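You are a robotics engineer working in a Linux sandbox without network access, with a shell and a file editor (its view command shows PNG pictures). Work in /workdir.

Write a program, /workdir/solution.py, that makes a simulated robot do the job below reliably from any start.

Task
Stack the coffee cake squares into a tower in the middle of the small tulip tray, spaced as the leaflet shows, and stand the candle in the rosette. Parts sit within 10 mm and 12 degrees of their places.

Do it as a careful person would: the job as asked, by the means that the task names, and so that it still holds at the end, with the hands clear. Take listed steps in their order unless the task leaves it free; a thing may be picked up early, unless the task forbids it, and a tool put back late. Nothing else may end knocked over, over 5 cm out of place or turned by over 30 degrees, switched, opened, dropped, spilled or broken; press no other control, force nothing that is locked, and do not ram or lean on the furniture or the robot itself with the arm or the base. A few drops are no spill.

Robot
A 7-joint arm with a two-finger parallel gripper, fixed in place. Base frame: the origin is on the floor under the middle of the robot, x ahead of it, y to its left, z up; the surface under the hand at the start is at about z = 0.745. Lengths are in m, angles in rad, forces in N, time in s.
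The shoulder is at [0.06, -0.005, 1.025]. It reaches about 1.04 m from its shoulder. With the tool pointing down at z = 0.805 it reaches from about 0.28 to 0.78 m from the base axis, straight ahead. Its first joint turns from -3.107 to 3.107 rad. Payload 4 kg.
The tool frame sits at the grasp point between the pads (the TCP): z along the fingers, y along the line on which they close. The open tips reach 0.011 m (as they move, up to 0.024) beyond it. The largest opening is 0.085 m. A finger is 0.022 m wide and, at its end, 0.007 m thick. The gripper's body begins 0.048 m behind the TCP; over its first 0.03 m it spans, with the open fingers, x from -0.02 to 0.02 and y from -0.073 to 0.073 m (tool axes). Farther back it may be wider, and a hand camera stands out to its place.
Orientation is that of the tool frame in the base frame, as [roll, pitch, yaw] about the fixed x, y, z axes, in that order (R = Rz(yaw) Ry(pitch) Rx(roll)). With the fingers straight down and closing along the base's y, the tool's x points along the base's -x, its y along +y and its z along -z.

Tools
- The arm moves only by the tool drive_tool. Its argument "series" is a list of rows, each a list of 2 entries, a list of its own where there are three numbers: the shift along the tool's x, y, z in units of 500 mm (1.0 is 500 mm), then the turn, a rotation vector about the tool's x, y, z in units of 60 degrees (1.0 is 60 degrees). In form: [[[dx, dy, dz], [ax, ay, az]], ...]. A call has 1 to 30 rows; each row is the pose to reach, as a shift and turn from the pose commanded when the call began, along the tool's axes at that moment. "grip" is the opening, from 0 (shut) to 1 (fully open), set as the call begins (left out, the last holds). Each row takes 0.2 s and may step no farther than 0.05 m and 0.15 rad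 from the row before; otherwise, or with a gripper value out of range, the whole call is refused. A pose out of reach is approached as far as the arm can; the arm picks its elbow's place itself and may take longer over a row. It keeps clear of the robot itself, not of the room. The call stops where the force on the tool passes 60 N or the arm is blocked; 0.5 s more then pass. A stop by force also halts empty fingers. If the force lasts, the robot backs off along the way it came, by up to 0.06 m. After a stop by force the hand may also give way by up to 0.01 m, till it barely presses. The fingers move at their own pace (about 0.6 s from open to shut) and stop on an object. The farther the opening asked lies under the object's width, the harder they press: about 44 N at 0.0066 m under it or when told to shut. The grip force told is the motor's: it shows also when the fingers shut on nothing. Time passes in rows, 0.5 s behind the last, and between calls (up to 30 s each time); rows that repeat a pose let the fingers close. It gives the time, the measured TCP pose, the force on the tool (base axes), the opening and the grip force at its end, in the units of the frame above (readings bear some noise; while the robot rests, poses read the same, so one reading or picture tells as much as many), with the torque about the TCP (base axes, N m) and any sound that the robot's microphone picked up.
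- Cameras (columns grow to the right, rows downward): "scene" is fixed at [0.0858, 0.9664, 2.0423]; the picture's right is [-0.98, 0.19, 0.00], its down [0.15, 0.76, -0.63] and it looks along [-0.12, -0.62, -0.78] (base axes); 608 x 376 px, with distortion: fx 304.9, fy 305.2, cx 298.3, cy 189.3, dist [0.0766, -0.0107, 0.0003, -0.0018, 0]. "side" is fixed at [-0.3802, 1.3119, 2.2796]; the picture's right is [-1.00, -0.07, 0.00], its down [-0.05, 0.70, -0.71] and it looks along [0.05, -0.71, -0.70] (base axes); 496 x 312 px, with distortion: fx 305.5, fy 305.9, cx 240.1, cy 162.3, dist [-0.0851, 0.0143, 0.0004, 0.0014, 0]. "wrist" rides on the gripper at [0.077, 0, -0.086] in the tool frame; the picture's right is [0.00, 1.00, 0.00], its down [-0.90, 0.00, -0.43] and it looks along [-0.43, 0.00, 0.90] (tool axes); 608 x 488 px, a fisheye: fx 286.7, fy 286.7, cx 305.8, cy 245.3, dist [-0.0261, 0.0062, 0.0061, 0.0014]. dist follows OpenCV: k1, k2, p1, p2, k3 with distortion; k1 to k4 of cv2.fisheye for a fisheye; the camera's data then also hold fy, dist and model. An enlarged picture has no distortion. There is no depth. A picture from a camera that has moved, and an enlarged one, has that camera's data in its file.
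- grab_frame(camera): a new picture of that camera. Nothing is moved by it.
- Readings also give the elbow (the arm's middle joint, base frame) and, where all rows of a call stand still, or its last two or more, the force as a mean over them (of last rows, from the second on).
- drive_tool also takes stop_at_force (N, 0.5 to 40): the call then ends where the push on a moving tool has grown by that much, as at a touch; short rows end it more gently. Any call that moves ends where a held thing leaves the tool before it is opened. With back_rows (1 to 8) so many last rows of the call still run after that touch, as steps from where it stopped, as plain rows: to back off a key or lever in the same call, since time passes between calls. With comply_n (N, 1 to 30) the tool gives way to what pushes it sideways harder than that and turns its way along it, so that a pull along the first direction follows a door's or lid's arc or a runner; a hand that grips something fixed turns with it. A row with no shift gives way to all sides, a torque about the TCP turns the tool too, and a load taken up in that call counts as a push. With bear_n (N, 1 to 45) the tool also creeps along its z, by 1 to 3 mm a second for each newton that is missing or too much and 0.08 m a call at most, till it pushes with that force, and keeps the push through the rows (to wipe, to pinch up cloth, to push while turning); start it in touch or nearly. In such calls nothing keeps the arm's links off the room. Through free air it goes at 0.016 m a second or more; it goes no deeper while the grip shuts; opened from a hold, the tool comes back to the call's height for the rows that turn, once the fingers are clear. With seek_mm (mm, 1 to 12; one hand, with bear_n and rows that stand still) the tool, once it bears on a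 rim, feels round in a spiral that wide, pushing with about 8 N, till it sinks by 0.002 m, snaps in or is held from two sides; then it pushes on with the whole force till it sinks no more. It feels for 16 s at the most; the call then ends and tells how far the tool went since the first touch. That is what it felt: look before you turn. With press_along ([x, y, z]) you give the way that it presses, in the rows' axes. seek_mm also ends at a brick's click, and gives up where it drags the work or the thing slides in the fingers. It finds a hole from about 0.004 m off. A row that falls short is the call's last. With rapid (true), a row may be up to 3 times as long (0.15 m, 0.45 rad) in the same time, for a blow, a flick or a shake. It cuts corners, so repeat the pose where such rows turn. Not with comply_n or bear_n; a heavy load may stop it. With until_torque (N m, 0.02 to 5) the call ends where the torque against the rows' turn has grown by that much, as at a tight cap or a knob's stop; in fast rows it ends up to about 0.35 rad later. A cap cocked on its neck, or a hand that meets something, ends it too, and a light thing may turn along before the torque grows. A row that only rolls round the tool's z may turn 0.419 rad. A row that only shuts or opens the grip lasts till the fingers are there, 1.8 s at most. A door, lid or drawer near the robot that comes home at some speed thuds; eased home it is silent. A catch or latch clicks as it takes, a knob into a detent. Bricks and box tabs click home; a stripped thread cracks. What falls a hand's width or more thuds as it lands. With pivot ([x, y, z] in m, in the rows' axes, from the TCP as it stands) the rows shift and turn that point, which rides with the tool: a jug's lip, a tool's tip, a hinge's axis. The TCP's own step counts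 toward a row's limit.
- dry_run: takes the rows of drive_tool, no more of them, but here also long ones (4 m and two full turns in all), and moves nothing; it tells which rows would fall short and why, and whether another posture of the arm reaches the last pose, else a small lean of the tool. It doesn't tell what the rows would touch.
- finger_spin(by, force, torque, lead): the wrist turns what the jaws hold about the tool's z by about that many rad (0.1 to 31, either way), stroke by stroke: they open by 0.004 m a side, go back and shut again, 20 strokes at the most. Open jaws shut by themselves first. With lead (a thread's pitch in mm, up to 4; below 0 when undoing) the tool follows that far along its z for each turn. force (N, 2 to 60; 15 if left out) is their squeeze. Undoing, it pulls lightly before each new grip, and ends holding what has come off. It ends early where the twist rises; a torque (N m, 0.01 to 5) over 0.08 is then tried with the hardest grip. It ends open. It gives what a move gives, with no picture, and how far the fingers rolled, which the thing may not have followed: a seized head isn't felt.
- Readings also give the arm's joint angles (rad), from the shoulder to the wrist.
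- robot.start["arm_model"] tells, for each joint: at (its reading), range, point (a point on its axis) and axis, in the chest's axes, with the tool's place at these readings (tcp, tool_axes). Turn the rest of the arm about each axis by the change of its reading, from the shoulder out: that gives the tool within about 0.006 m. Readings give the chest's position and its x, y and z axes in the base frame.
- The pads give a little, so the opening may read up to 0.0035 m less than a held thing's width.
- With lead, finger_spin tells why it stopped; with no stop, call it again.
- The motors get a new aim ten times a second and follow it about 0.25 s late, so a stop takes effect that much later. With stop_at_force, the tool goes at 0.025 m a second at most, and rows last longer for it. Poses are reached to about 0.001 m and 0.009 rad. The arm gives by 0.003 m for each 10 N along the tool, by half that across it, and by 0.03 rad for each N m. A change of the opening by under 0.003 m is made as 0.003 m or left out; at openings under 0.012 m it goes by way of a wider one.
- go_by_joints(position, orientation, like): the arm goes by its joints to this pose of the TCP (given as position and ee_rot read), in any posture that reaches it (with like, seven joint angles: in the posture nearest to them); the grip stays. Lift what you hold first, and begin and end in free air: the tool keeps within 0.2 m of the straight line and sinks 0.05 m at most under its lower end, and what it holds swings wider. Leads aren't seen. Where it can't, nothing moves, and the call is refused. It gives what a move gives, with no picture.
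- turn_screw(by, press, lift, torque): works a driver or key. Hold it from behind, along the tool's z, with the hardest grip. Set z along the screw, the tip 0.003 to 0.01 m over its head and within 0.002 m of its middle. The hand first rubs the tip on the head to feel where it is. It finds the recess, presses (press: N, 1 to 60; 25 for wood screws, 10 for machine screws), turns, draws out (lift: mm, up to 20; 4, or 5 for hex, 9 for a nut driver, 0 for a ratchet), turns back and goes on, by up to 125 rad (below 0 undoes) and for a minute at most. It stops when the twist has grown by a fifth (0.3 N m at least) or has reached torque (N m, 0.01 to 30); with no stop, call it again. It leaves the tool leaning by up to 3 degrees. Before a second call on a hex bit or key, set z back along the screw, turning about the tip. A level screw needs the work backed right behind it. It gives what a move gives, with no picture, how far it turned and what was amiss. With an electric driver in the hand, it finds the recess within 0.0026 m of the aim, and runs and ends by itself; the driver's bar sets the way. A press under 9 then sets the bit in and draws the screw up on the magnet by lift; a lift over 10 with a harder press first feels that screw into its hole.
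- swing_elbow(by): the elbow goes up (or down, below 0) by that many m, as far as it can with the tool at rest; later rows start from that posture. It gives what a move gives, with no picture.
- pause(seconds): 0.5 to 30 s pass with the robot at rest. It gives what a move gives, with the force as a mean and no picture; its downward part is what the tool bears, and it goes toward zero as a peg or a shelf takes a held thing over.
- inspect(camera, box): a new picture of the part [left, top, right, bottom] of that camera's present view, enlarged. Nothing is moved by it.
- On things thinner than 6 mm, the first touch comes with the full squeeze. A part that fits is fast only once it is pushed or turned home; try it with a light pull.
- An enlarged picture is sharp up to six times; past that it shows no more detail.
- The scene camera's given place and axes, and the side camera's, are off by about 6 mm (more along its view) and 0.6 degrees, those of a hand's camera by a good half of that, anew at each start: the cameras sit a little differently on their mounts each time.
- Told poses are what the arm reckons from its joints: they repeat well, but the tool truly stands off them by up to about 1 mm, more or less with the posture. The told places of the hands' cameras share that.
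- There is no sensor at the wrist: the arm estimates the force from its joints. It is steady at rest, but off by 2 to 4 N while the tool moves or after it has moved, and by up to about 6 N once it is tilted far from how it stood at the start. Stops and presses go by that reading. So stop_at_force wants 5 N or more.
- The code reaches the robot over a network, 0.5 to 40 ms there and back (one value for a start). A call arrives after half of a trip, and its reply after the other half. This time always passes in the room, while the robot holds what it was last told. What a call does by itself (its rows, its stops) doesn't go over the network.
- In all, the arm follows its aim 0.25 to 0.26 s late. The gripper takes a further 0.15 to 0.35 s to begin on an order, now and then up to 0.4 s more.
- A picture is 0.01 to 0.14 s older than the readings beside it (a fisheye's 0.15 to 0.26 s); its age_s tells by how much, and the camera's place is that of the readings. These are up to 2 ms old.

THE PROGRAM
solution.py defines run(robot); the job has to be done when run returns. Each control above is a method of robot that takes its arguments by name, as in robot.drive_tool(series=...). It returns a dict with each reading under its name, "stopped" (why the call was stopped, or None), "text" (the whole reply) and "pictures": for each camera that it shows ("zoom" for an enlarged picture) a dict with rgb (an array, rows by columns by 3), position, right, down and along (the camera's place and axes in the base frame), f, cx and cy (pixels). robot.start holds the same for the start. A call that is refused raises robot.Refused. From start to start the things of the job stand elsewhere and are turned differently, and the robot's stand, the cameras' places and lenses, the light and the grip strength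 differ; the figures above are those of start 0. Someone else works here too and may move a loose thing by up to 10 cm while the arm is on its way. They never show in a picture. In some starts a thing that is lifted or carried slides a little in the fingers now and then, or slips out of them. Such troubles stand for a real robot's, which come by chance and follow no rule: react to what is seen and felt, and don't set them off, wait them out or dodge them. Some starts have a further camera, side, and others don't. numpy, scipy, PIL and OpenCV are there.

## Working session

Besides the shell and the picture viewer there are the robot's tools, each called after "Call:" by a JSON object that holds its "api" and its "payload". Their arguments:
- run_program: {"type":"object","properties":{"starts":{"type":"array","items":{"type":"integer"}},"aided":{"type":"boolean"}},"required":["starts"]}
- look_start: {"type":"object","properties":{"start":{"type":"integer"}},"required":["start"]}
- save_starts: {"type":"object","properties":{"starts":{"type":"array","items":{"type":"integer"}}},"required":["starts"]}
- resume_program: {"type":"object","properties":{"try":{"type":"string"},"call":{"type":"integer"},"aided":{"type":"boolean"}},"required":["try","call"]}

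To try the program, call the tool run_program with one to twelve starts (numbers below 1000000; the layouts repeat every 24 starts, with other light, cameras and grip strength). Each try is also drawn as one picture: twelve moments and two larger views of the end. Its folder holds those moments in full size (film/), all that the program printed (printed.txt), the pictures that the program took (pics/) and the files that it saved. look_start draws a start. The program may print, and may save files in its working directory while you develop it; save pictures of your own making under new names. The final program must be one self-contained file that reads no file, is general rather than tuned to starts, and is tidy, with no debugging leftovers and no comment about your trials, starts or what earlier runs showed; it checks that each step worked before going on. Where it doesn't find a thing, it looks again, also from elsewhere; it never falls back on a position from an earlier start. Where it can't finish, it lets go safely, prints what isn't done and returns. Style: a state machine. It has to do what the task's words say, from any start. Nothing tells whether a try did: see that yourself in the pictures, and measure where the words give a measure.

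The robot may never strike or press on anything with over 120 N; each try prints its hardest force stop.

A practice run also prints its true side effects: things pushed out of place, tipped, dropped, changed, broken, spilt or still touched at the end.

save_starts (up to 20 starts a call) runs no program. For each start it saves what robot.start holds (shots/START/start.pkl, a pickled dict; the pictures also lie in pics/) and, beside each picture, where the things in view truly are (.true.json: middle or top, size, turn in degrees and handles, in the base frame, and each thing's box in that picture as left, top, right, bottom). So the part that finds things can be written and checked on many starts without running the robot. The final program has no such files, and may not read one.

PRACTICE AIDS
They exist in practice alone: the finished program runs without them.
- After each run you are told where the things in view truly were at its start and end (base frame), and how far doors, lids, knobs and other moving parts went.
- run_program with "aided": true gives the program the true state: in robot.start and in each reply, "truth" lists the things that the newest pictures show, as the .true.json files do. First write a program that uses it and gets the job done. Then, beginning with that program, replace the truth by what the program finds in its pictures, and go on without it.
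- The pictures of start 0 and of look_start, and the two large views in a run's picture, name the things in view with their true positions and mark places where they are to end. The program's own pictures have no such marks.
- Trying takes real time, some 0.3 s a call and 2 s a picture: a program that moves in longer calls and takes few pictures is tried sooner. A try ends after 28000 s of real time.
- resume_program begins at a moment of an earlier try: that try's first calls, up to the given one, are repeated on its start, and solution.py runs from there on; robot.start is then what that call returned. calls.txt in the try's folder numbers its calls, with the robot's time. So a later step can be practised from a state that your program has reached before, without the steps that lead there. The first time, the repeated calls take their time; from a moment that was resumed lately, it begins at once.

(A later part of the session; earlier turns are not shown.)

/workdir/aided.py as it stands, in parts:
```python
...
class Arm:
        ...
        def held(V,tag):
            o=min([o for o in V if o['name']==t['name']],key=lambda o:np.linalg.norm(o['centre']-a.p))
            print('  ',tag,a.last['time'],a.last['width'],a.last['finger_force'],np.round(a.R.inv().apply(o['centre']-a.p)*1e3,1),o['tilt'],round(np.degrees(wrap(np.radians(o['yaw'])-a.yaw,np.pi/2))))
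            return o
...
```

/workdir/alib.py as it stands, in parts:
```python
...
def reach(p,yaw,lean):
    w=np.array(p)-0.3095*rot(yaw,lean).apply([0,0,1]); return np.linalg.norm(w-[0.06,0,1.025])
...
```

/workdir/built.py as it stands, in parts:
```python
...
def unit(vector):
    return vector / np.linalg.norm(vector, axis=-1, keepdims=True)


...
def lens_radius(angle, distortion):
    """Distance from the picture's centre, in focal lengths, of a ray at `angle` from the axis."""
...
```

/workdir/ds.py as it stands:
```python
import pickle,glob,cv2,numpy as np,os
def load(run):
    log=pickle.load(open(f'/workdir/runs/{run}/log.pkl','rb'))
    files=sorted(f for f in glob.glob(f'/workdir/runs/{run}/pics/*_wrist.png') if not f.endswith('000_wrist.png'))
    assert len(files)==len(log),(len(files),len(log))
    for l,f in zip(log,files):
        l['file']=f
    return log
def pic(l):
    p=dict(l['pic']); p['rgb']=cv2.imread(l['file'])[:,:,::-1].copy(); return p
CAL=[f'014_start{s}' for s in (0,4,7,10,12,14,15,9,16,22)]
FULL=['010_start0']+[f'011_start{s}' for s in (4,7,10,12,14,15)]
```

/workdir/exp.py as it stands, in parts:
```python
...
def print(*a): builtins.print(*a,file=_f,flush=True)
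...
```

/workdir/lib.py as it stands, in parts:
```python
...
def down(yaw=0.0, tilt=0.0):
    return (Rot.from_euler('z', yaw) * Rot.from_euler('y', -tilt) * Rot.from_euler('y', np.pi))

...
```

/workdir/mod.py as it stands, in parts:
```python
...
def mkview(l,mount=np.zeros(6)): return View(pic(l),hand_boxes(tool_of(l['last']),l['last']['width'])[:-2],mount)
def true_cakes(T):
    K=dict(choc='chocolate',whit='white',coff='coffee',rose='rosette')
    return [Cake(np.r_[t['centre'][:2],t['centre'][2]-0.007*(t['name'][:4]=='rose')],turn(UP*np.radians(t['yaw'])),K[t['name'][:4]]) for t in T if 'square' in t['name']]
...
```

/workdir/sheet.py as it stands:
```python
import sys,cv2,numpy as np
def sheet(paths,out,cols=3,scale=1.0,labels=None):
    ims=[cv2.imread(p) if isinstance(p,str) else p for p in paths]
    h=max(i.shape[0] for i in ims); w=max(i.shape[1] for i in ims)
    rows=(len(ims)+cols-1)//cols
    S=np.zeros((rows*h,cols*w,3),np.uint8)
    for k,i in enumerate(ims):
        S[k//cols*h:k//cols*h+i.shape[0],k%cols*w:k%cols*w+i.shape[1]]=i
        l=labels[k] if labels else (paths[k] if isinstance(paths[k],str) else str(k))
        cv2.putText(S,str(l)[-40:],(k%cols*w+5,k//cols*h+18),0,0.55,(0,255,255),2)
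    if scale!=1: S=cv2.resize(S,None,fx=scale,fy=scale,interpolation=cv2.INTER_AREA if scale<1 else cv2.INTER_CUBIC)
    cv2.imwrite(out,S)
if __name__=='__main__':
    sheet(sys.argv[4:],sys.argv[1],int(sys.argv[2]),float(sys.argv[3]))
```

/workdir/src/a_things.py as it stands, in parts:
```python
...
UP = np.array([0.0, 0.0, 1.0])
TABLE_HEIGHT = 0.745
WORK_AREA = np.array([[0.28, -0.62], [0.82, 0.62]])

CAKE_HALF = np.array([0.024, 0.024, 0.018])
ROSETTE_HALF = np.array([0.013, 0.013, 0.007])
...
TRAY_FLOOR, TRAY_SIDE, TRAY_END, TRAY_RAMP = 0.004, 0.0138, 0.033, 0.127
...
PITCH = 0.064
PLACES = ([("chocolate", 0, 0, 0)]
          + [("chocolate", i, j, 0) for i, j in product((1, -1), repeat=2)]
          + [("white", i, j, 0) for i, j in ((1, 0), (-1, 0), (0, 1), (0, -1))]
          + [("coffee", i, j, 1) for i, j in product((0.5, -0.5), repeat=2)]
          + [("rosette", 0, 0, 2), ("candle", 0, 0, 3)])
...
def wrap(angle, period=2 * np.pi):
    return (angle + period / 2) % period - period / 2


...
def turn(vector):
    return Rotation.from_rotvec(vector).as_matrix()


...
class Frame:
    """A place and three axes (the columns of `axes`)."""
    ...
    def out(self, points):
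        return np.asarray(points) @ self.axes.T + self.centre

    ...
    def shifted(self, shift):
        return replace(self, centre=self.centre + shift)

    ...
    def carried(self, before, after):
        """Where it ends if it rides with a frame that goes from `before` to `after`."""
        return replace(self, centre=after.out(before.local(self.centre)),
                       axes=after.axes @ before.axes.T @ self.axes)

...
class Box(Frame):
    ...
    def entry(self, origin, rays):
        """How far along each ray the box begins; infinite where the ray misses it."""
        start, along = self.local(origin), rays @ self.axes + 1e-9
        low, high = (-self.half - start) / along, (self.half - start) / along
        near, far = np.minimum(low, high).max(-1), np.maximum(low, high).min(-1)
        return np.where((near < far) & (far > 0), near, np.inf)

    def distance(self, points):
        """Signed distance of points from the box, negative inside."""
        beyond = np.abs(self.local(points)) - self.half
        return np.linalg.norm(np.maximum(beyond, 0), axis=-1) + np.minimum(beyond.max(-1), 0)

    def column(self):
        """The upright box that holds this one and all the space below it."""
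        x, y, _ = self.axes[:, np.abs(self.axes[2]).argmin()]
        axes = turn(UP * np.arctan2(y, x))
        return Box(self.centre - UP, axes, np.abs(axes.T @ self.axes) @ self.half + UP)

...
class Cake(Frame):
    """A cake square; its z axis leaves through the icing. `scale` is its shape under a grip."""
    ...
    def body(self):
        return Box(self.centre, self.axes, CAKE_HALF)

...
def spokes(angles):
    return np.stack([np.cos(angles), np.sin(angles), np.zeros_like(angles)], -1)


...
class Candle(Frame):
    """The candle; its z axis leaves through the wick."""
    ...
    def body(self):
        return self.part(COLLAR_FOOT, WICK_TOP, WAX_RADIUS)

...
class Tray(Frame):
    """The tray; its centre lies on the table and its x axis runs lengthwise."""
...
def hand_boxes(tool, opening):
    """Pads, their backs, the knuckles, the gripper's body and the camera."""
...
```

View /workdir/v/a.png

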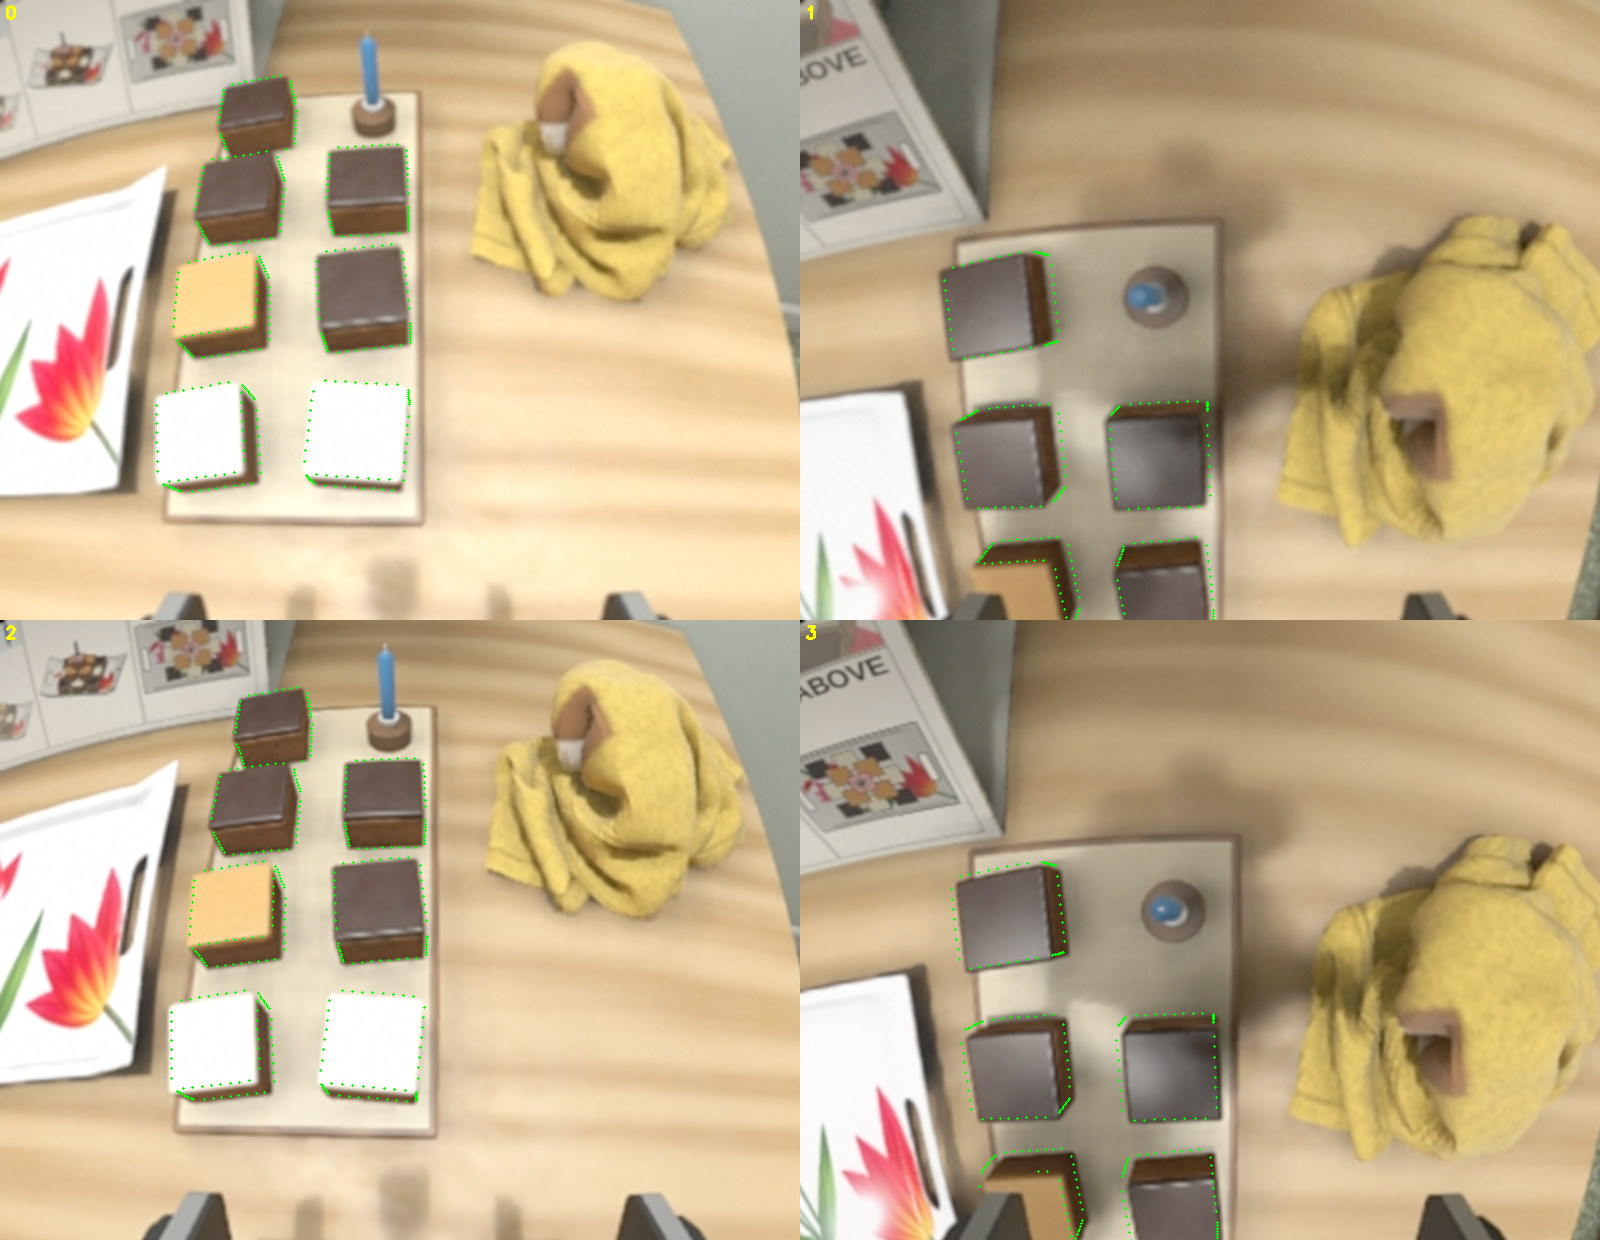

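```bash
cd /workdir && python - <<'EOF'
import pickle,glob,numpy as np
np.set_printoptions(precision=4,suppress=True,linewidth=200)
fs=sorted(glob.glob('shots/*/start.pkl'),key=lambda f:int(f.split('/')[1]))
for f in fs:
    s=pickle.load(open(f,'rb'))
    if f==fs[0]: print([k for k in s]); print(s['arm_model'])
    m=s['arm_model']
    print(f.split('/')[1],s['chest position'],s['position'],s['ee_rot'],s['joint angles'])
EOF
grep -h -m3 -A3 "dry_run" runs/*/calls.txt | head -20; grep -rh "would fall short" runs/*/printed.txt runs/*/out.txt | head -3 | cut -c1-600
```

```text
['stopped', 'text', 'time', 'position', 'ee_rot', 'wrist_force', 'moment', 'width', 'finger_force', 'joint angles', 'elbow', 'chest position', 'chest axes', 'pictures', 'arm_model']
{'at': [-0.02967, 0.30247, 0.68591, 1.45473, -0.19111, 1.45159, -2.42496], 'range': [[-3.05433, 3.05433], [-2.19911, 2.19911], [-3.05433, 3.05433], [0.03491, 2.53073], [-3.05433, 3.05433], [-2.04204, 2.04204], [-3.05433, 3.05433]], 'point': [[0.06, 0.0, -0.1284], [0.0598, -0.0054, 0.0], [0.1223, -0.0136, 0.2008], [0.1889, -0.0107, 0.4005], [0.3491, -0.1417, 0.3746], [0.4286, -0.2106, 0.362], [0.4287, -0.2105, 0.1946]], 'axis': [[0.0, 0.0, 1.0], [0.0297, 0.9996, 0.0], [-0.2978, 0.0089, -0.9546], [0.6273, 0.7556, -0.1887], [-0.7492, 0.6517, 0.1185], [0.6563, 0.7545, -0.0001], [-0.0003, 0.0004, 1.0]], 'slides': [False, False, False, False, False, False, False], 'tcp': [0.4288, -0.2105, 0.0525], 'tool_axes': [[-1.0, -0.0008, -0.0003], [-0.0008, 1.0, -0.0004], [0.0003, -0.0004, -1.0]]}
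0 [0.0, -0.0, 1.0248] [0.4288, -0.2107, 1.0774] [-3.142, 0.0, 3.142] [-0.03, 0.302, 0.686, 1.456, -0.19, 1.452, -2.424]
1 [0.0, -0.0001, 1.0248] [0.3094, -0.3406, 1.0293] [3.142, 0.002, 3.142] [-0.93, 0.29, 0.019, 1.569, -0.007, 1.281, -2.192]
2 [0.0, -0.0002, 1.0249] [0.4952, -0.2238, 1.0464] [3.142, 0.0, -3.142] [-0.113, 0.471, 0.602, 1.306, -0.262, 1.443, -2.443]
3 [0.0001, 0.0, 1.0248] [0.3498, 0.2982, 1.0691] [-3.141, 0.0, -3.14] [0.754, 0.257, -0.056, 1.484, 0.014, 1.401, 2.332]
4 [0.0001, 0.0, 1.0248] [0.4343, -0.1511, 1.0574] [-3.142, 0.0, -3.14] [-0.035, 0.237, 0.456, 1.567, -0.106, 1.361, -2.639]
5 [0.0001, 0.0, 1.0248] [0.4443, 0.1176, 1.09] [3.139, 0.0, 3.14] [-0.485, 0.431, -1.192, 1.445, 0.398, 1.531, 2.449]
6 [0.0001, 0.0001, 1.025] [0.3932, -0.2309, 0.983] [-3.141, 0.0, -3.14] [-0.309, 0.298, 0.393, 1.733, -0.124, 1.134, -2.402]
7 [-0.0001, -0.0001, 1.0247] [0.4583, 0.0371, 1.0599] [3.141, 0.0, -3.138] [-0.658, 0.403, -1.089, 1.536, 0.358, 1.421, 2.693]
8 [-0.0002, 0.0001, 1.0249] [0.4649, -0.2572, 1.0559] [3.141, 0.0, -3.141] [-0.229, 0.435, 0.546, 1.318, -0.222, 1.449, -2.381]
9 [0.0, -0.0001, 1.0247] [0.4267, 0.1713, 1.0832] [-3.142, 0.0, -3.142] [0.028, 0.267, -0.541, 1.47, 0.138, 1.443, 2.571]
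10 [-0.0, 0.0001, 1.0247] [0.4356, -0.2203, 1.0817] [3.14, -0.002, -3.142] [-0.122, 0.319, 0.592, 1.403, -0.176, 1.475, -2.435]
11 [-0.0, 0.0001, 1.025] [0.3175, -0.3327, 1.0237] [3.142, 0.004, -3.14] [-0.904, 0.29, 0.017, 1.587, -0.007, 1.262, -2.217]
12 [0.0, 0.0, 1.0248] [0.4261, 0.173, 1.0647] [-3.141, 0.0, 3.141] [0.003, 0.283, -0.581, 1.517, 0.155, 1.391, 2.546]
13 [-0.0, -0.0001, 1.0247] [0.434, -0.1513, 1.0922] [3.141, 0.0, 3.141] [-0.026, 0.223, 0.469, 1.473, -0.101, 1.47, -2.646]
14 [0.0, 0.0, 1.0249] [0.4725, 0.2688, 1.0571] [3.14, 0.0, 3.142] [0.389, 0.464, -0.311, 1.243, 0.138, 1.456, 2.457]
15 [-0.0001, -0.0001, 1.0249] [0.3291, -0.368, 1.0193] [3.14, -0.002, -3.142] [-0.93, 0.375, 0.019, 1.478, -0.007, 1.29, -2.192]
16 [0.0001, -0.0002, 1.0248] [0.5196, -0.1587, 1.0299] [-3.142, 0.0, 3.141] [0.106, 0.494, 0.728, 1.363, -0.326, 1.405, -2.527]
17 [-0.0001, 0.0, 1.0249] [0.4664, -0.2886, 0.9968] [-3.141, 0.0, -3.142] [-0.361, 0.503, 0.422, 1.386, -0.206, 1.299, -2.349]
18 [-0.0001, 0.0001, 1.0248] [0.4096, 0.2867, 1.0674] [-3.141, 0.0, 3.14] [0.623, 0.346, -0.091, 1.368, 0.031, 1.429, 2.428]
19 [-0.0001, -0.0001, 1.0248] [0.4203, 0.3148, 0.9954] [3.14, -0.002, -3.142] [0.618, 0.452, -0.148, 1.447, 0.066, 1.25, 2.37]
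20 [0.0001, -0.0, 1.0247] [0.5164, -0.0036, 1.0183] [-3.142, 0.0, 3.142] [-0.726, 0.876, -1.571, 1.452, 0.881, 1.648, 2.388]
21 [-0.0001, -0.0001, 1.0248] [0.4362, 0.1454, 1.059] [3.141, 0.0, -3.14] [-0.37, 0.412, -1.082, 1.527, 0.365, 1.422, 2.41]
22 [0.0, -0.0001, 1.0248] [0.4158, -0.1091, 1.0883] [-3.141, 0.0, -3.142] [0.218, 0.152, 0.62, 1.58, -0.089, 1.438, -2.733]
23 [0.0001, 0.0, 1.0248] [0.4815, 0.2515, 1.0635] [-3.141, 0.0, 3.141] [0.297, 0.471, -0.407, 1.227, 0.182, 1.478, 2.463]
2 8.1 s dry_run
3 8.2 s dry_run
4 8.2 s grab_frame
5 8.3 s grab_frame
6 14.0 s drive_tool
dict_keys(['stopped', 'text', 'would fall short', 'truth', 'pictures']) would fall short: row 2, 3, 4 (row 2: joint 4 at its end (1 is at the shoulder); short by 0.161 m and 0.0 rad; another posture of the arm reaches the last pose)
```

```bash
cd /workdir && cat > t10.py <<'EOF'
from mod import *
import pickle,itertools
M=pickle.load(open('mounts.pkl','rb')); sift=cv2.SIFT_create(contrastThreshold=0.01)
for r in CAL:
    n=int(r.split('start')[1]); L=load(r); V=[mkview(l,M[n]) for l in L]
    K=[sift.detectAndCompute(cv2.cvtColor(v.rgb.astype(np.uint8),cv2.COLOR_RGB2GRAY),None) for v in V]; P=[]
    def ray(v,k):
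        o=(np.array(k.pt)-v.middle)/v.focal; a=np.linspace(0,1.3,400); t=np.interp(np.linalg.norm(o),lens_radius(a,v.distortion),a)
        return v.camera.axes@np.r_[unit(o)*np.sin(t),np.cos(t)]
    for i,j in itertools.combinations(range(len(V)),2):
        a,b=V[i].camera.centre,V[j].camera.centre
        if np.linalg.norm(a-b)<0.08: continue
        for m,m2 in cv2.BFMatcher().knnMatch(K[i][1],K[j][1],k=2):
            if m.distance>0.75*m2.distance: continue
            u,w=ray(V[i],K[i][0][m.queryIdx]),ray(V[j],K[j][0][m.trainIdx])
            s=np.linalg.lstsq(np.c_[u,-w],b-a,rcond=None)[0]; p,q=a+s[0]*u,b+s[1]*w
            if np.linalg.norm(p-q)<0.003 and s.min()>0.05 and p[0]>0.775 and p[0]<1.1 and p[2]>0.76 and abs(p[1])<0.6: P.append((p+q)/2)
    P=np.array(P); best=None; rng=np.random.default_rng(0); A=np.c_[np.ones(len(P)),P[:,1],P[:,2]-0.745]
    for _ in range(500):
        k=rng.choice(len(P),3,replace=False); c=np.linalg.lstsq(A[k],P[k,0],rcond=None)[0]; inl=np.abs(A@c-P[:,0])<0.005
        if best is None or inl.sum()>best.sum(): best=inl
    c=np.linalg.lstsq(A[best],P[best,0],rcond=None)[0]
    print(n,len(P),best.sum(),np.round(c*1000),P[best].min(0),P[best].max(0))
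EOF
python t10.py
```

```text
0 905 755 [782.  -7. 536.] [ 0.79 -0.25  0.76] [0.87 0.15 0.92]
4 1437 1339 [781.   1. 557.] [ 0.79 -0.26  0.76] [0.88 0.15 0.91]
7 1531 1318 [782.   4. 557.] [ 0.79 -0.16  0.76] [0.87 0.45 0.9 ]
10 1288 1166 [778.   1. 581.] [ 0.78 -0.26  0.76] [0.87 0.15 0.91]
12 1260 1147 [781.   9. 573.] [ 0.79 -0.27  0.76] [0.88 0.13 0.92]
14 1457 1300 [782.   1. 542.] [ 0.79 -0.26  0.76] [0.87 0.15 0.92]
15 1157 1045 [779.   1. 575.] [ 0.78 -0.26  0.76] [0.86 0.14 0.89]
9 2033 1769 [780.  -3. 564.] [ 0.78 -0.06  0.76] [0.88 0.57 0.92]
16 1382 1218 [782.  -1. 553.] [ 0.79 -0.26  0.76] [0.88 0.14 0.92]
22 1291 1159 [780.  -2. 562.] [ 0.79 -0.26  0.76] [0.87 0.15 0.92]
```

```bash
cd /workdir && cat > src/c_planning.py <<'EOF'


# ---------------------------------------------------------------- planning

DOWN = np.diag([1.0, -1.0, -1.0])
ORIGIN = Frame(np.zeros(3), np.eye(3))
SHOULDER_JOINT = np.array([0.06, 0.0, 1.025])
WRIST_JOINT = np.array([0.0, 0.0, -0.3095])
CAMERA_PLACE = np.array([0.077, 0.0, -0.086])
FULL_STRETCH = 0.712
ROW_SHIFT, ROW_TURN = 0.036, 0.115
LEANS = np.array([0, 0.1, 0.2, 0.3, 0.42, 0.55, 0.7, 0.85, 1.05])
AMPLE_ROOM, LEAST_ROOM = 0.008, -0.005


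@dataclass(frozen=True)
class Handling:
    """How a sort of thing is taken and set down."""
    width: float
    openings: tuple     # on the way in, roomiest first
    grip: float
    release: float
    squeeze: tuple      # least and most finger force of a sound hold
    depth: float        # from the TCP to the thing's centre
    lean: float         # the tool's lean that shows it best
    hover: float        # heights over the end pose at which the hand stops to look
    before_taking: float
    before_setting: float


CAKE_HANDLING = Handling(0.048, (0.062, 0.054), 0.0442, 0.052, (0.7, 5.5), 0.02, 0.0, 0.06, 0.026, 0.008)
CANDLE_HANDLING = Handling(0.01, (0.034, 0.022), 0.008, 0.024, (8, 60), 0.012, -0.4, 0.07, 0.05, 0.021)


def handling(thing):
    return CANDLE_HANDLING if thing.kind == "candle" else CAKE_HANDLING


def tool_axes(yaw, roll, lean):
    """The tool points down, leaning away from the camera's side by `lean` and rolled about the level."""
    return Rotation.from_euler("ZXY", [yaw, roll, -lean]).as_matrix() @ DOWN


def attitude(tool):
    """Yaw, roll and lean; the yaw lies within half a turn of the arm's bearing."""
    x, y, z = tool.axes.T
    bearing = np.arctan2(*(tool.centre - SHOULDER_JOINT)[1::-1])
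    return np.array([bearing + wrap(np.arctan2(y[0], -y[1]) - bearing), np.arcsin(np.clip(-y[2], -1, 1)),
                     np.arctan2(x[2], -z[2])])


def apart(one, other):
    """Distance and angle between two frames."""
    cosine = (np.trace(one.axes.T @ other.axes) - 1) / 2
    return np.linalg.norm(one.centre - other.centre), np.arccos(np.clip(cosine, -1, 1))


def raised(tool, height):
    """Backed upward in the plane of the pads."""
    closing = tool.axes[:, 1]
    return tool.shifted(height * unit(UP - closing[2] * closing))


def strain(tool):
    """How awkward the pose is for the arm; infinite where it is out of reach."""
    wrist = tool.out(WRIST_JOINT) - SHOULDER_JOINT
    yaw, roll, lean = attitude(tool)
    stretch, twist = np.linalg.norm(wrist), abs(wrap(yaw - np.arctan2(wrist[1], wrist[0])))
    if not 0.28 < stretch < FULL_STRETCH or twist > 2.35 or abs(lean) > 1.35 or abs(roll) > 0.7:
        return np.inf
    return 0.03 * twist + 0.3 * lean ** 2 + 0.3 * abs(roll) + max(0, stretch - 0.68) * 5


def within_reach(tool):
    """The pose, drawn toward the base as far as its height demands."""
    wrist = tool.out(WRIST_JOINT) - SHOULDER_JOINT
    excess = np.hypot(*wrist[:2]) - np.sqrt(max(FULL_STRETCH ** 2 - wrist[2] ** 2, 0.1))
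    return tool.shifted(-max(excess, 0) * unit(wrist * [1, 1, 0]))


def between(start, end):
    """The poses after `start` on the straight way to `end`, each one row from the last."""
    first, last = attitude(start), attitude(end)
    rows = max(apart(start, end)[0] / ROW_SHIFT, np.abs(last - first).sum() / ROW_TURN, 1)
    return [Frame(start.centre + share * (end.centre - start.centre), tool_axes(*(first + share * (last - first))))
            for share in np.linspace(0, 1, int(np.ceil(rows)) + 1)[1:]]


@lru_cache(maxsize=None)
def hand_skin(opening):
    """Points on the fingers, and on the bulkier parts up to the wrist, in the tool's frame."""
    boxes = hand_boxes(ORIGIN, opening)
    wrist = Box(-0.28 * UP, np.eye(3), np.array([0.05, 0.05, 0.08]))
    return (np.vstack([box.skin(0.007) for box in boxes[:-3]]),
            np.vstack([box.skin(0.018) for box in boxes[-3:] + [wrist]]))


class Obstacles:
    """The things that the hand must keep off, each with all the space below it."""

    def __init__(self, things):
        columns = [box.column() for thing in things for box in thing.boxes] or [Box(-UP, np.eye(3), 0 * UP)]
        self.centres, self.axes, self.halves = (np.array([getattr(column, name) for column in columns])
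                                                for name in ("centre", "axes", "half"))

    def beyond(self, points, margin):
        """How far the points lie outside each column near them, along its axes."""
        radii = np.hypot(*self.halves.T[:2])[:, None] + 2 * margin
        corners = np.c_[self.centres[:, :2] - radii, self.centres[:, :2] + radii]
        tops = self.centres[:, 2] + self.halves[:, 2] + margin
        low, high = points.min(0), points.max(0)
        near = (corners[:, :2] < high[:2]).all(1) & (corners[:, 2:] > low[:2]).all(1) & (tops > low[2])
        points = points[points[:, 2] < tops[near].max(initial=0)]
        return np.abs((points - self.centres[near, None]) @ self.axes[near]) - self.halves[near, None]

    def room(self, points):
        """The least distance of the points from the things and from the back of the work area."""
        beyond = self.beyond(points, AMPLE_ROOM)
        distances = np.linalg.norm(np.maximum(beyond, 0), axis=-1) + np.minimum(beyond.max(-1), 0)
        back = BACK_LIMIT + BACK_SLOPE * (points[:, 2] - TABLE_HEIGHT) - points[:, 0]
        return min(distances.min(initial=AMPLE_ROOM), back.min())

    def lift(self, points, margin=0.016):
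        """How far the points must rise to pass over everything."""
        beyond = self.beyond(points, margin)
        above = beyond[..., 2][(beyond[..., :2] < margin).all(-1)]
        return max(margin - above.min(initial=margin), TABLE_HEIGHT + 0.055 - points[:, 2].min())

    def route(self, start, end, shape):
        """Poses that take `shape` (points in the tool's frame) up, over everything and down to `end`."""
        poses = [start] + between(start, end)
        for _ in range(2):
            needed = maximum_filter([pose.centre[2] + self.lift(pose.out(shape)) for pose in poses], 3)
            heights = np.minimum(np.maximum.accumulate(needed), np.maximum.accumulate(needed[::-1])[::-1])
            poses = [within_reach(pose.shifted(UP * (height - pose.centre[2])))
                     for pose, height in zip(poses, heights)]
        return poses + [end]

    def fit_hand(self, tool, opening, slack):
        """The cost of having the hand there, and the best pose within `slack` along the closing line."""
        fingers, bulk = hand_skin(opening)
        headroom = tool.out(bulk)[:, 2].min() - TABLE_HEIGHT
        tries = []
        for shift in (0, slack, -slack) if slack > 0 else (0,):
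            pose = tool.shifted(shift * tool.axes[:, 1])
            room = min(self.room(pose.out(fingers)), self.room(pose.out(bulk)) - 0.004 * (headroom < 0.08))
            cost = 60 * (AMPLE_ROOM - room) + 500 * max(-room, 0) + 25 * abs(shift) + 10 * max(0.08 - headroom, 0)
            tries.append((cost if room > LEAST_ROOM and headroom > 0.018 else np.inf, pose))
            if room > AMPLE_ROOM / 2:
                break
        return min(tries, key=lambda entry: entry[0])


def grasps(thing):
    """Tool poses whose pads lie flat on the thing and stay off the surface under it."""
    x, y, z = thing.axes.T
    if thing.kind != "candle":
        closings = [x, -x, y, -y]
    elif thing.tilt < 0.25:
        closings = spokes(np.radians(np.arange(0, 360, 30)))
    else:
        closings = np.outer([1, -1], unit(np.cross(z, UP)))
    manner = handling(thing)
    fingers, _ = hand_skin(manner.grip)
    floor = thing.centre[2] - min(thing.body.height, CAKE_HALF[2]) + 0.001
    for closing, lean in product(closings, np.r_[LEANS, -LEANS[1:]]):
        axes = tool_axes(np.arctan2(closing[0], -closing[1]), -np.arcsin(np.clip(closing[2], -1, 1)), lean)
        tool = Frame(thing.centre - manner.depth * axes[:, 2], axes)
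        yield tool.shifted(UP * max(floor - tool.out(fingers)[:, 2].min(), 0))


def equivalents(goal):
    """The turns of an upright thing that look the same."""
    count = 12 if goal.kind == "candle" else 4
    return [replace(goal, axes=turn(UP * 2 * np.pi * k / count) @ goal.axes) for k in range(count)]


def ways_to_rest(cake, spot):
    """Poses from which it comes to rest on the spot: upright, or on a side if it is upside down now."""
    tips = (0,) if cake.tilt < 0.9 else (0, 0.5) if cake.tilt < 2.3 else (np.pi / 2, np.pi / 2 + 0.25)
    attitudes = [turn(UP * yaw * np.pi / 4) @ turn([tip, 0, 0]) @ turn(UP * quarter * np.pi / 2)
                 for tip in tips for yaw in range(8) for quarter in range(4 if tip else 1)]
    return [replace(cake, centre=spot + UP * Box(UP, axes, CAKE_HALF).height, axes=axes) for axes in attitudes]


def misfit(thing, goal):
    """How far it is from its place, as a share of what the task allows."""
    yaw = 0 if thing.kind == "candle" else wrap(thing.yaw - goal.yaw, np.pi / 2)
    return max(np.linalg.norm(thing.centre - goal.centre) / 0.01, np.hypot(yaw, thing.tilt) / np.radians(12))


def in_the_way(thing, others):
    """Those of the others that would meet the thing on its way straight up."""
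    skin = thing.body.shifted(0.006 * UP).skin(0.008)
    return [other for other in others if other is not thing
            and min(box.column().distance(skin).min() for box in other.boxes) < 0]


def lying_on(thing, others):
    return [other for other in in_the_way(thing, others) if other.centre[2] > thing.centre[2] + 0.008]


@dataclass
class Move:
    """Takes `thing` at the tool pose `grasp` and sets it down as `goal` at the tool pose `drop`."""
    thing: Frame
    grasp: Frame
    opening: float
    goal: Frame
    drop: Frame
    cost: float


class Planner:
    """Chooses grasps and drops that leave the hand room; poses that went wrong before cost more."""

    def __init__(self, can_reach):
        self.can_reach = can_reach
        self.failures = []

    def effort(self, tool, hover):
        cost = max(strain(tool), strain(raised(tool, hover)))
        if np.isfinite(cost):
            gaps = (apart(tool, failure) for failure in self.failures)
            cost += 0.7 * sum(distance < 0.02 and angle < 0.25 for distance, angle in gaps)
        return cost

    def drops(self, held, goals, obstacles, tool):
        """The best goal and tool pose for a thing that sits in the hand as `held`, or None."""
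        manner, options = handling(held), []
        for goal in goals:
            drop = ORIGIN.carried(held, goal)
            cost = self.effort(drop, manner.hover) + 0.3 * apart(drop, tool)[1]
            if np.isfinite(cost):
                crowding, drop = obstacles.fit_hand(drop, manner.release, manner.slack)
                options.append((cost + crowding, held.carried(ORIGIN, drop), drop))
        cost, goal, drop = min(options, key=lambda option: option[0], default=(np.inf, None, None))
        return (goal, drop) if np.isfinite(cost) else None

    def move(self, tasks, scene):
        """The best move among `tasks`, pairs of a thing and its possible goals, or None."""
        options = []
        for thing, goals in tasks:
            manner, obstacles = handling(thing), Obstacles([other for other in scene if other is not thing])
            for grasp in grasps(thing):
                cost = self.effort(grasp, manner.hover) + 0.4 * abs(attitude(grasp)[2] - manner.lean)
                for goal in goals if np.isfinite(cost) else ():
                    drop = grasp.carried(thing, goal)
                    options.append((cost + self.effort(drop, manner.hover), thing, grasp, goal, drop, obstacles))
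        moves, takings = [], {}
        for cost, thing, grasp, goal, drop, obstacles in sorted(options, key=lambda option: option[0]):
            if cost >= min((move.cost for move in moves), default=np.inf):
                break
            manner = handling(thing)
            if grasp not in takings:
                takings[grasp] = self.taking(grasp, manner, obstacles)
            crowding, pose, opening = takings[grasp]
            if np.isfinite(crowding):
                crowding += obstacles.fit_hand(drop, manner.release, manner.slack)[0]
            if np.isfinite(crowding):
                moves.append(Move(thing, pose, opening, goal, drop, cost + crowding))
        return min(moves, key=lambda move: move.cost, default=None)

    @staticmethod
    def taking(grasp, manner, obstacles):
        """Cost, tool pose and opening of the roomiest way to come in at this grasp."""
        ways = []
        for k, opening in enumerate(manner.openings):
            cost, pose = obstacles.fit_hand(grasp, opening, (opening - manner.width) / 2 - 0.0035)
            ways.append((cost + 0.25 * k, pose, opening))
        return min(ways, key=lambda way: way[0])
EOF
python - <<'EOF'
p='/workdir/src/c_planning.py'; s=open(p).read()
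s=s.replace('''    lean: float         # the tool's lean that shows it best
''','''    lean: float         # the tool's lean that shows it best
    slack: float        # how far beside its place it may be set to give the fingers room
''')
s=s.replace("0.02, 0.0, 0.06, 0.026, 0.008)","0.02, 0.0, 0.002, 0.06, 0.026, 0.008)").replace("0.012, -0.4, 0.07, 0.05, 0.021)","0.012, -0.4, 0.0, 0.07, 0.05, 0.021)")
s=s.replace('''    def __init__(self, can_reach):
        self.can_reach = can_reach
''','''    def __init__(self):
''')
open(p,'w').write(s)
p='/workdir/src/a_things.py'; s=open(p).read()
s=s.replace('''WORK_AREA = np.array([[0.28, -0.62], [0.82, 0.62]])
''','''WORK_AREA = np.array([[0.28, -0.62], [0.82, 0.62]])
BACK_LIMIT, BACK_SLOPE = 0.778, 0.5     # the hand stays before this leaning plane, clear of the leaflet
''')
open(p,'w').write(s)
EOF
cat > t11.py <<'EOF'
from mod import *
import time,json,glob
for st in range(24):
    T=[]
    for f in glob.glob(f'shots/{st}/pics/*.true.json'):
        j=json.load(open(f)); j=j if isinstance(j,list) else j.get('things',j)
        for t in j:
            if all(np.linalg.norm(np.array(t['centre'])-o['centre'])>0.003 for o in T): T.append(t)
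    cakes=true_cakes(T); tr=[t for t in T if 'tray' in t['name']][0]; cd=[t for t in T if 'birth' in t['name']]
    tray=Tray(np.r_[tr['centre'][:2],0.745],turn(UP*np.radians(tr['yaw'])))
    things=cakes+[Candle(np.array(c['centre'])+UP*0.012,np.eye(3)) for c in cd]; P=Planner(); out=[]; t0=time.time(); placed=[]
    for kind,i,j,layer in PLACES:
        c=tray.out([i*PITCH,j*PITCH,TRAY_FLOOR+0.018+0.036*layer])
        goal=Candle(c+UP*0.034,np.eye(3)) if kind=='candle' else Cake(c,tray.axes,kind)
        m=P.move([(t,equivalents(goal)) for t in things if t.kind==kind and t not in placed],things+[tray])
        if m is None: out.append('NONE'); continue
        out.append('%.1f/%.1f%s'%(m.cost,attitude(m.grasp)[2],'n' if m.opening in(0.054,0.022) else ''))
        things.remove(m.thing); things.append(m.goal); placed.append(m.goal)
    print(st,len(things),' '.join(out),'%.1fs'%(time.time()-t0))
EOF
python t11.py
```

```text
0 15 0.0/0.0 0.0/0.0 0.0/0.0 0.1/0.1 0.3/0.2 0.4/0.0 0.4/0.0 0.4/0.0 0.4/0.0 0.0/0.0 0.0/0.0 0.1/0.0 0.5/0.2 0.0/0.0 0.4/0.3 1.4s
1 15 0.0/0.0 0.0/0.0 0.0/0.0 0.1/0.1 0.3/0.2 0.4/0.0 0.4/0.0 0.4/0.0 0.5/0.0 0.0/0.0 0.0/0.0 0.1/0.0 0.5/0.2 0.0/0.0 0.4/0.3 1.4s
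2 15 0.0/0.0 0.0/0.0 0.0/0.0 0.1/0.1 0.3/0.2 0.4/0.0 0.4/0.0 0.4/0.0 0.5/0.0 0.0/0.0 0.0/0.0 0.1/0.0 0.5/0.2 0.0/0.0 0.4/0.3 1.4s
3 15 0.0/0.0 0.0/0.0 0.0/0.0 0.0/0.0 0.2/0.1 0.4/0.0 0.4/0.0 0.4/0.0 0.4/0.0 0.0/0.0 0.0/0.0 0.1/0.0 0.6/0.3 0.1/0.1 0.2/-0.4 1.4s
4 14 0.0/0.0 0.0/0.0 0.0/0.0 0.1/0.1 0.2/0.2 0.4/0.0 0.4/0.0 0.4/0.0 0.4/0.0 0.0/0.0 0.0/0.0 0.1/0.0 0.5/0.2 0.0/0.0 NONE 1.3s
5 15 0.0/0.0 0.0/0.0 0.1/0.1 0.2/0.0 0.4/0.2 0.4/0.0 0.4/0.0 0.4/0.0 0.4/0.0 0.0/0.0 0.0/0.0 0.1/0.0 0.5/0.2 0.0/0.0 0.4/0.3 1.4s
6 15 0.0/0.0 0.0/0.0 0.0/0.0 0.1/0.1 0.3/0.2 0.4/0.0 0.4/0.0 0.4/0.0 0.4/0.0 0.0/0.0 0.0/0.0 0.1/0.0 0.5/0.2 0.0/0.0 0.4/0.3 1.4s
7 15 0.0/0.0 0.0/0.0 0.0/0.0 0.0/0.0 0.2/0.1 0.4/0.0 0.4/0.0 0.4/0.0 0.4/0.0 0.0/0.0 0.0/0.0 0.1/0.0 0.6/0.3 0.1/0.1 0.2/-0.4 1.4s
8 15 0.0/0.0 0.0/0.0 0.1/0.1 0.1/0.2 0.4/0.2 0.4/0.0 0.4/0.0 0.4/0.0 0.4/0.0 0.0/0.0 0.0/0.0 0.1/0.0 0.5/0.1 0.0/0.0 0.4/0.4 1.3s
9 15 0.0/0.0 0.0/0.0 0.0/0.0 0.1/0.1 0.1/0.0 0.4/0.0 0.4/0.0 0.4/0.0 0.5/0.1 0.0/0.0 0.0/0.0 0.1/0.0 1.1/0.6 0.2/0.3 0.2/-0.2 1.3s
10 15 0.0/0.0 0.0/0.0 0.0/0.0 0.1/0.1 0.3/0.2 0.4/0.0 0.4/0.0 0.4/0.0 0.4/0.0 0.0/0.0 0.1/0.0 0.0/0.0 0.5/0.2 0.0/0.0 0.4/0.3 1.5s
11 15 0.0/0.0 0.0/0.0 0.0/0.0 0.1/0.1 0.3/0.2 0.4/0.0 0.4/0.0 0.4/0.0 0.4/0.0 0.0/0.0 0.0/0.0 0.1/0.0 0.5/0.2 0.0/0.0 0.4/0.3 1.4s
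12 15 0.0/0.0 0.0/0.0 0.0/0.0 0.1/0.1 0.3/0.2 0.4/0.0 0.4/0.0 0.4/0.0 0.4/0.0 0.0/0.0 0.0/0.0 0.1/0.0 0.5/0.2 0.0/0.0 0.4/0.3 1.4s
13 14 0.0/0.0 0.0/0.0 0.0/0.0 0.1/0.1 0.2/0.2 0.4/0.0 0.4/0.0 0.4/0.0 0.4/0.0 0.0/0.0 0.0/0.0 0.1/0.0 0.5/0.2 0.0/0.0 NONE 1.4s
14 15 0.0/0.0 0.0/0.0 0.0/0.0 0.1/0.1 0.3/0.2 0.4/0.0 0.4/0.0 0.4/0.0 0.4/0.0 0.0/0.0 0.0/0.0 0.1/0.0 0.5/0.2 0.0/0.0 0.4/0.3 1.4s
15 15 0.0/0.0 0.0/0.0 0.0/0.0 0.1/0.1 0.3/0.2 0.4/0.0 0.4/0.0 0.4/0.0 0.4/0.0 0.0/0.0 0.1/0.0 0.0/0.0 0.5/0.2 0.0/0.0 0.4/0.3 1.5s
16 15 0.0/0.0 0.0/0.0 0.0/0.0 0.1/0.1 0.3/0.2 0.4/0.0 0.4/0.0 0.4/0.0 0.4/0.0 0.0/0.0 0.0/0.0 0.1/0.0 0.5/0.2 0.0/0.0 0.4/0.3 1.4s
17 15 0.0/0.0 0.0/0.0 0.0/0.0 0.0/0.0 0.2/0.1 0.4/0.0 0.4/0.0 0.4/0.0 0.4/0.0 0.0/0.0 0.0/0.0 0.1/0.0 0.6/0.3 0.1/0.1 0.2/-0.4 1.5s
18 15 0.0/0.0 0.0/0.0 0.0/0.0 0.0/0.0 0.2/0.1 0.4/0.0 0.4/0.0 0.4/0.0 0.4/0.0 0.0/0.0 0.0/0.0 0.1/0.0 0.6/0.3 0.1/0.1 0.2/-0.4 1.5s
19 15 0.0/0.0 0.0/0.0 0.0/0.0 0.1/0.1 0.3/0.2 0.4/0.0 0.4/0.0 0.4/0.0 0.4/0.0 0.0/0.0 0.0/0.0 0.1/0.0 0.5/0.2 0.0/0.0 0.4/0.3 1.5s
20 15 0.0/0.0 0.0/0.0 0.0/0.0 0.1/0.1 0.3/0.2 0.4/0.0 0.4/0.0 0.4/0.0 0.4/0.0 0.0/0.0 0.0/0.0 0.1/0.0 0.5/0.2 0.0/0.0 0.4/0.3 1.4s
21 15 0.0/0.0 0.0/0.0 0.0/0.0 0.1/0.0 0.3/0.2 0.4/0.0 0.4/0.0 0.4/0.0 0.5/0.0 0.0/0.0 0.0/0.0 0.1/0.0 0.6/0.2 0.0/0.0 0.3/-0.4 1.4s
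22 15 0.0/0.0 0.0/0.0 0.0/0.0 0.1/0.1 0.3/0.2 0.4/0.0 0.4/0.0 0.4/0.0 0.4/0.0 0.0/0.0 0.0/0.0 0.1/0.0 0.5/0.2 0.0/0.0 0.4/0.3 1.4s
23 15 0.0/0.0 0.0/0.0 0.0/0.0 0.0/0.0 0.2/0.1 0.4/0.0 0.4/0.0 0.4/0.0 0.4/0.0 0.0/0.0 0.0/0.0 0.1/0.0 0.6/0.3 0.1/0.1 0.2/-0.4 1.4s
```

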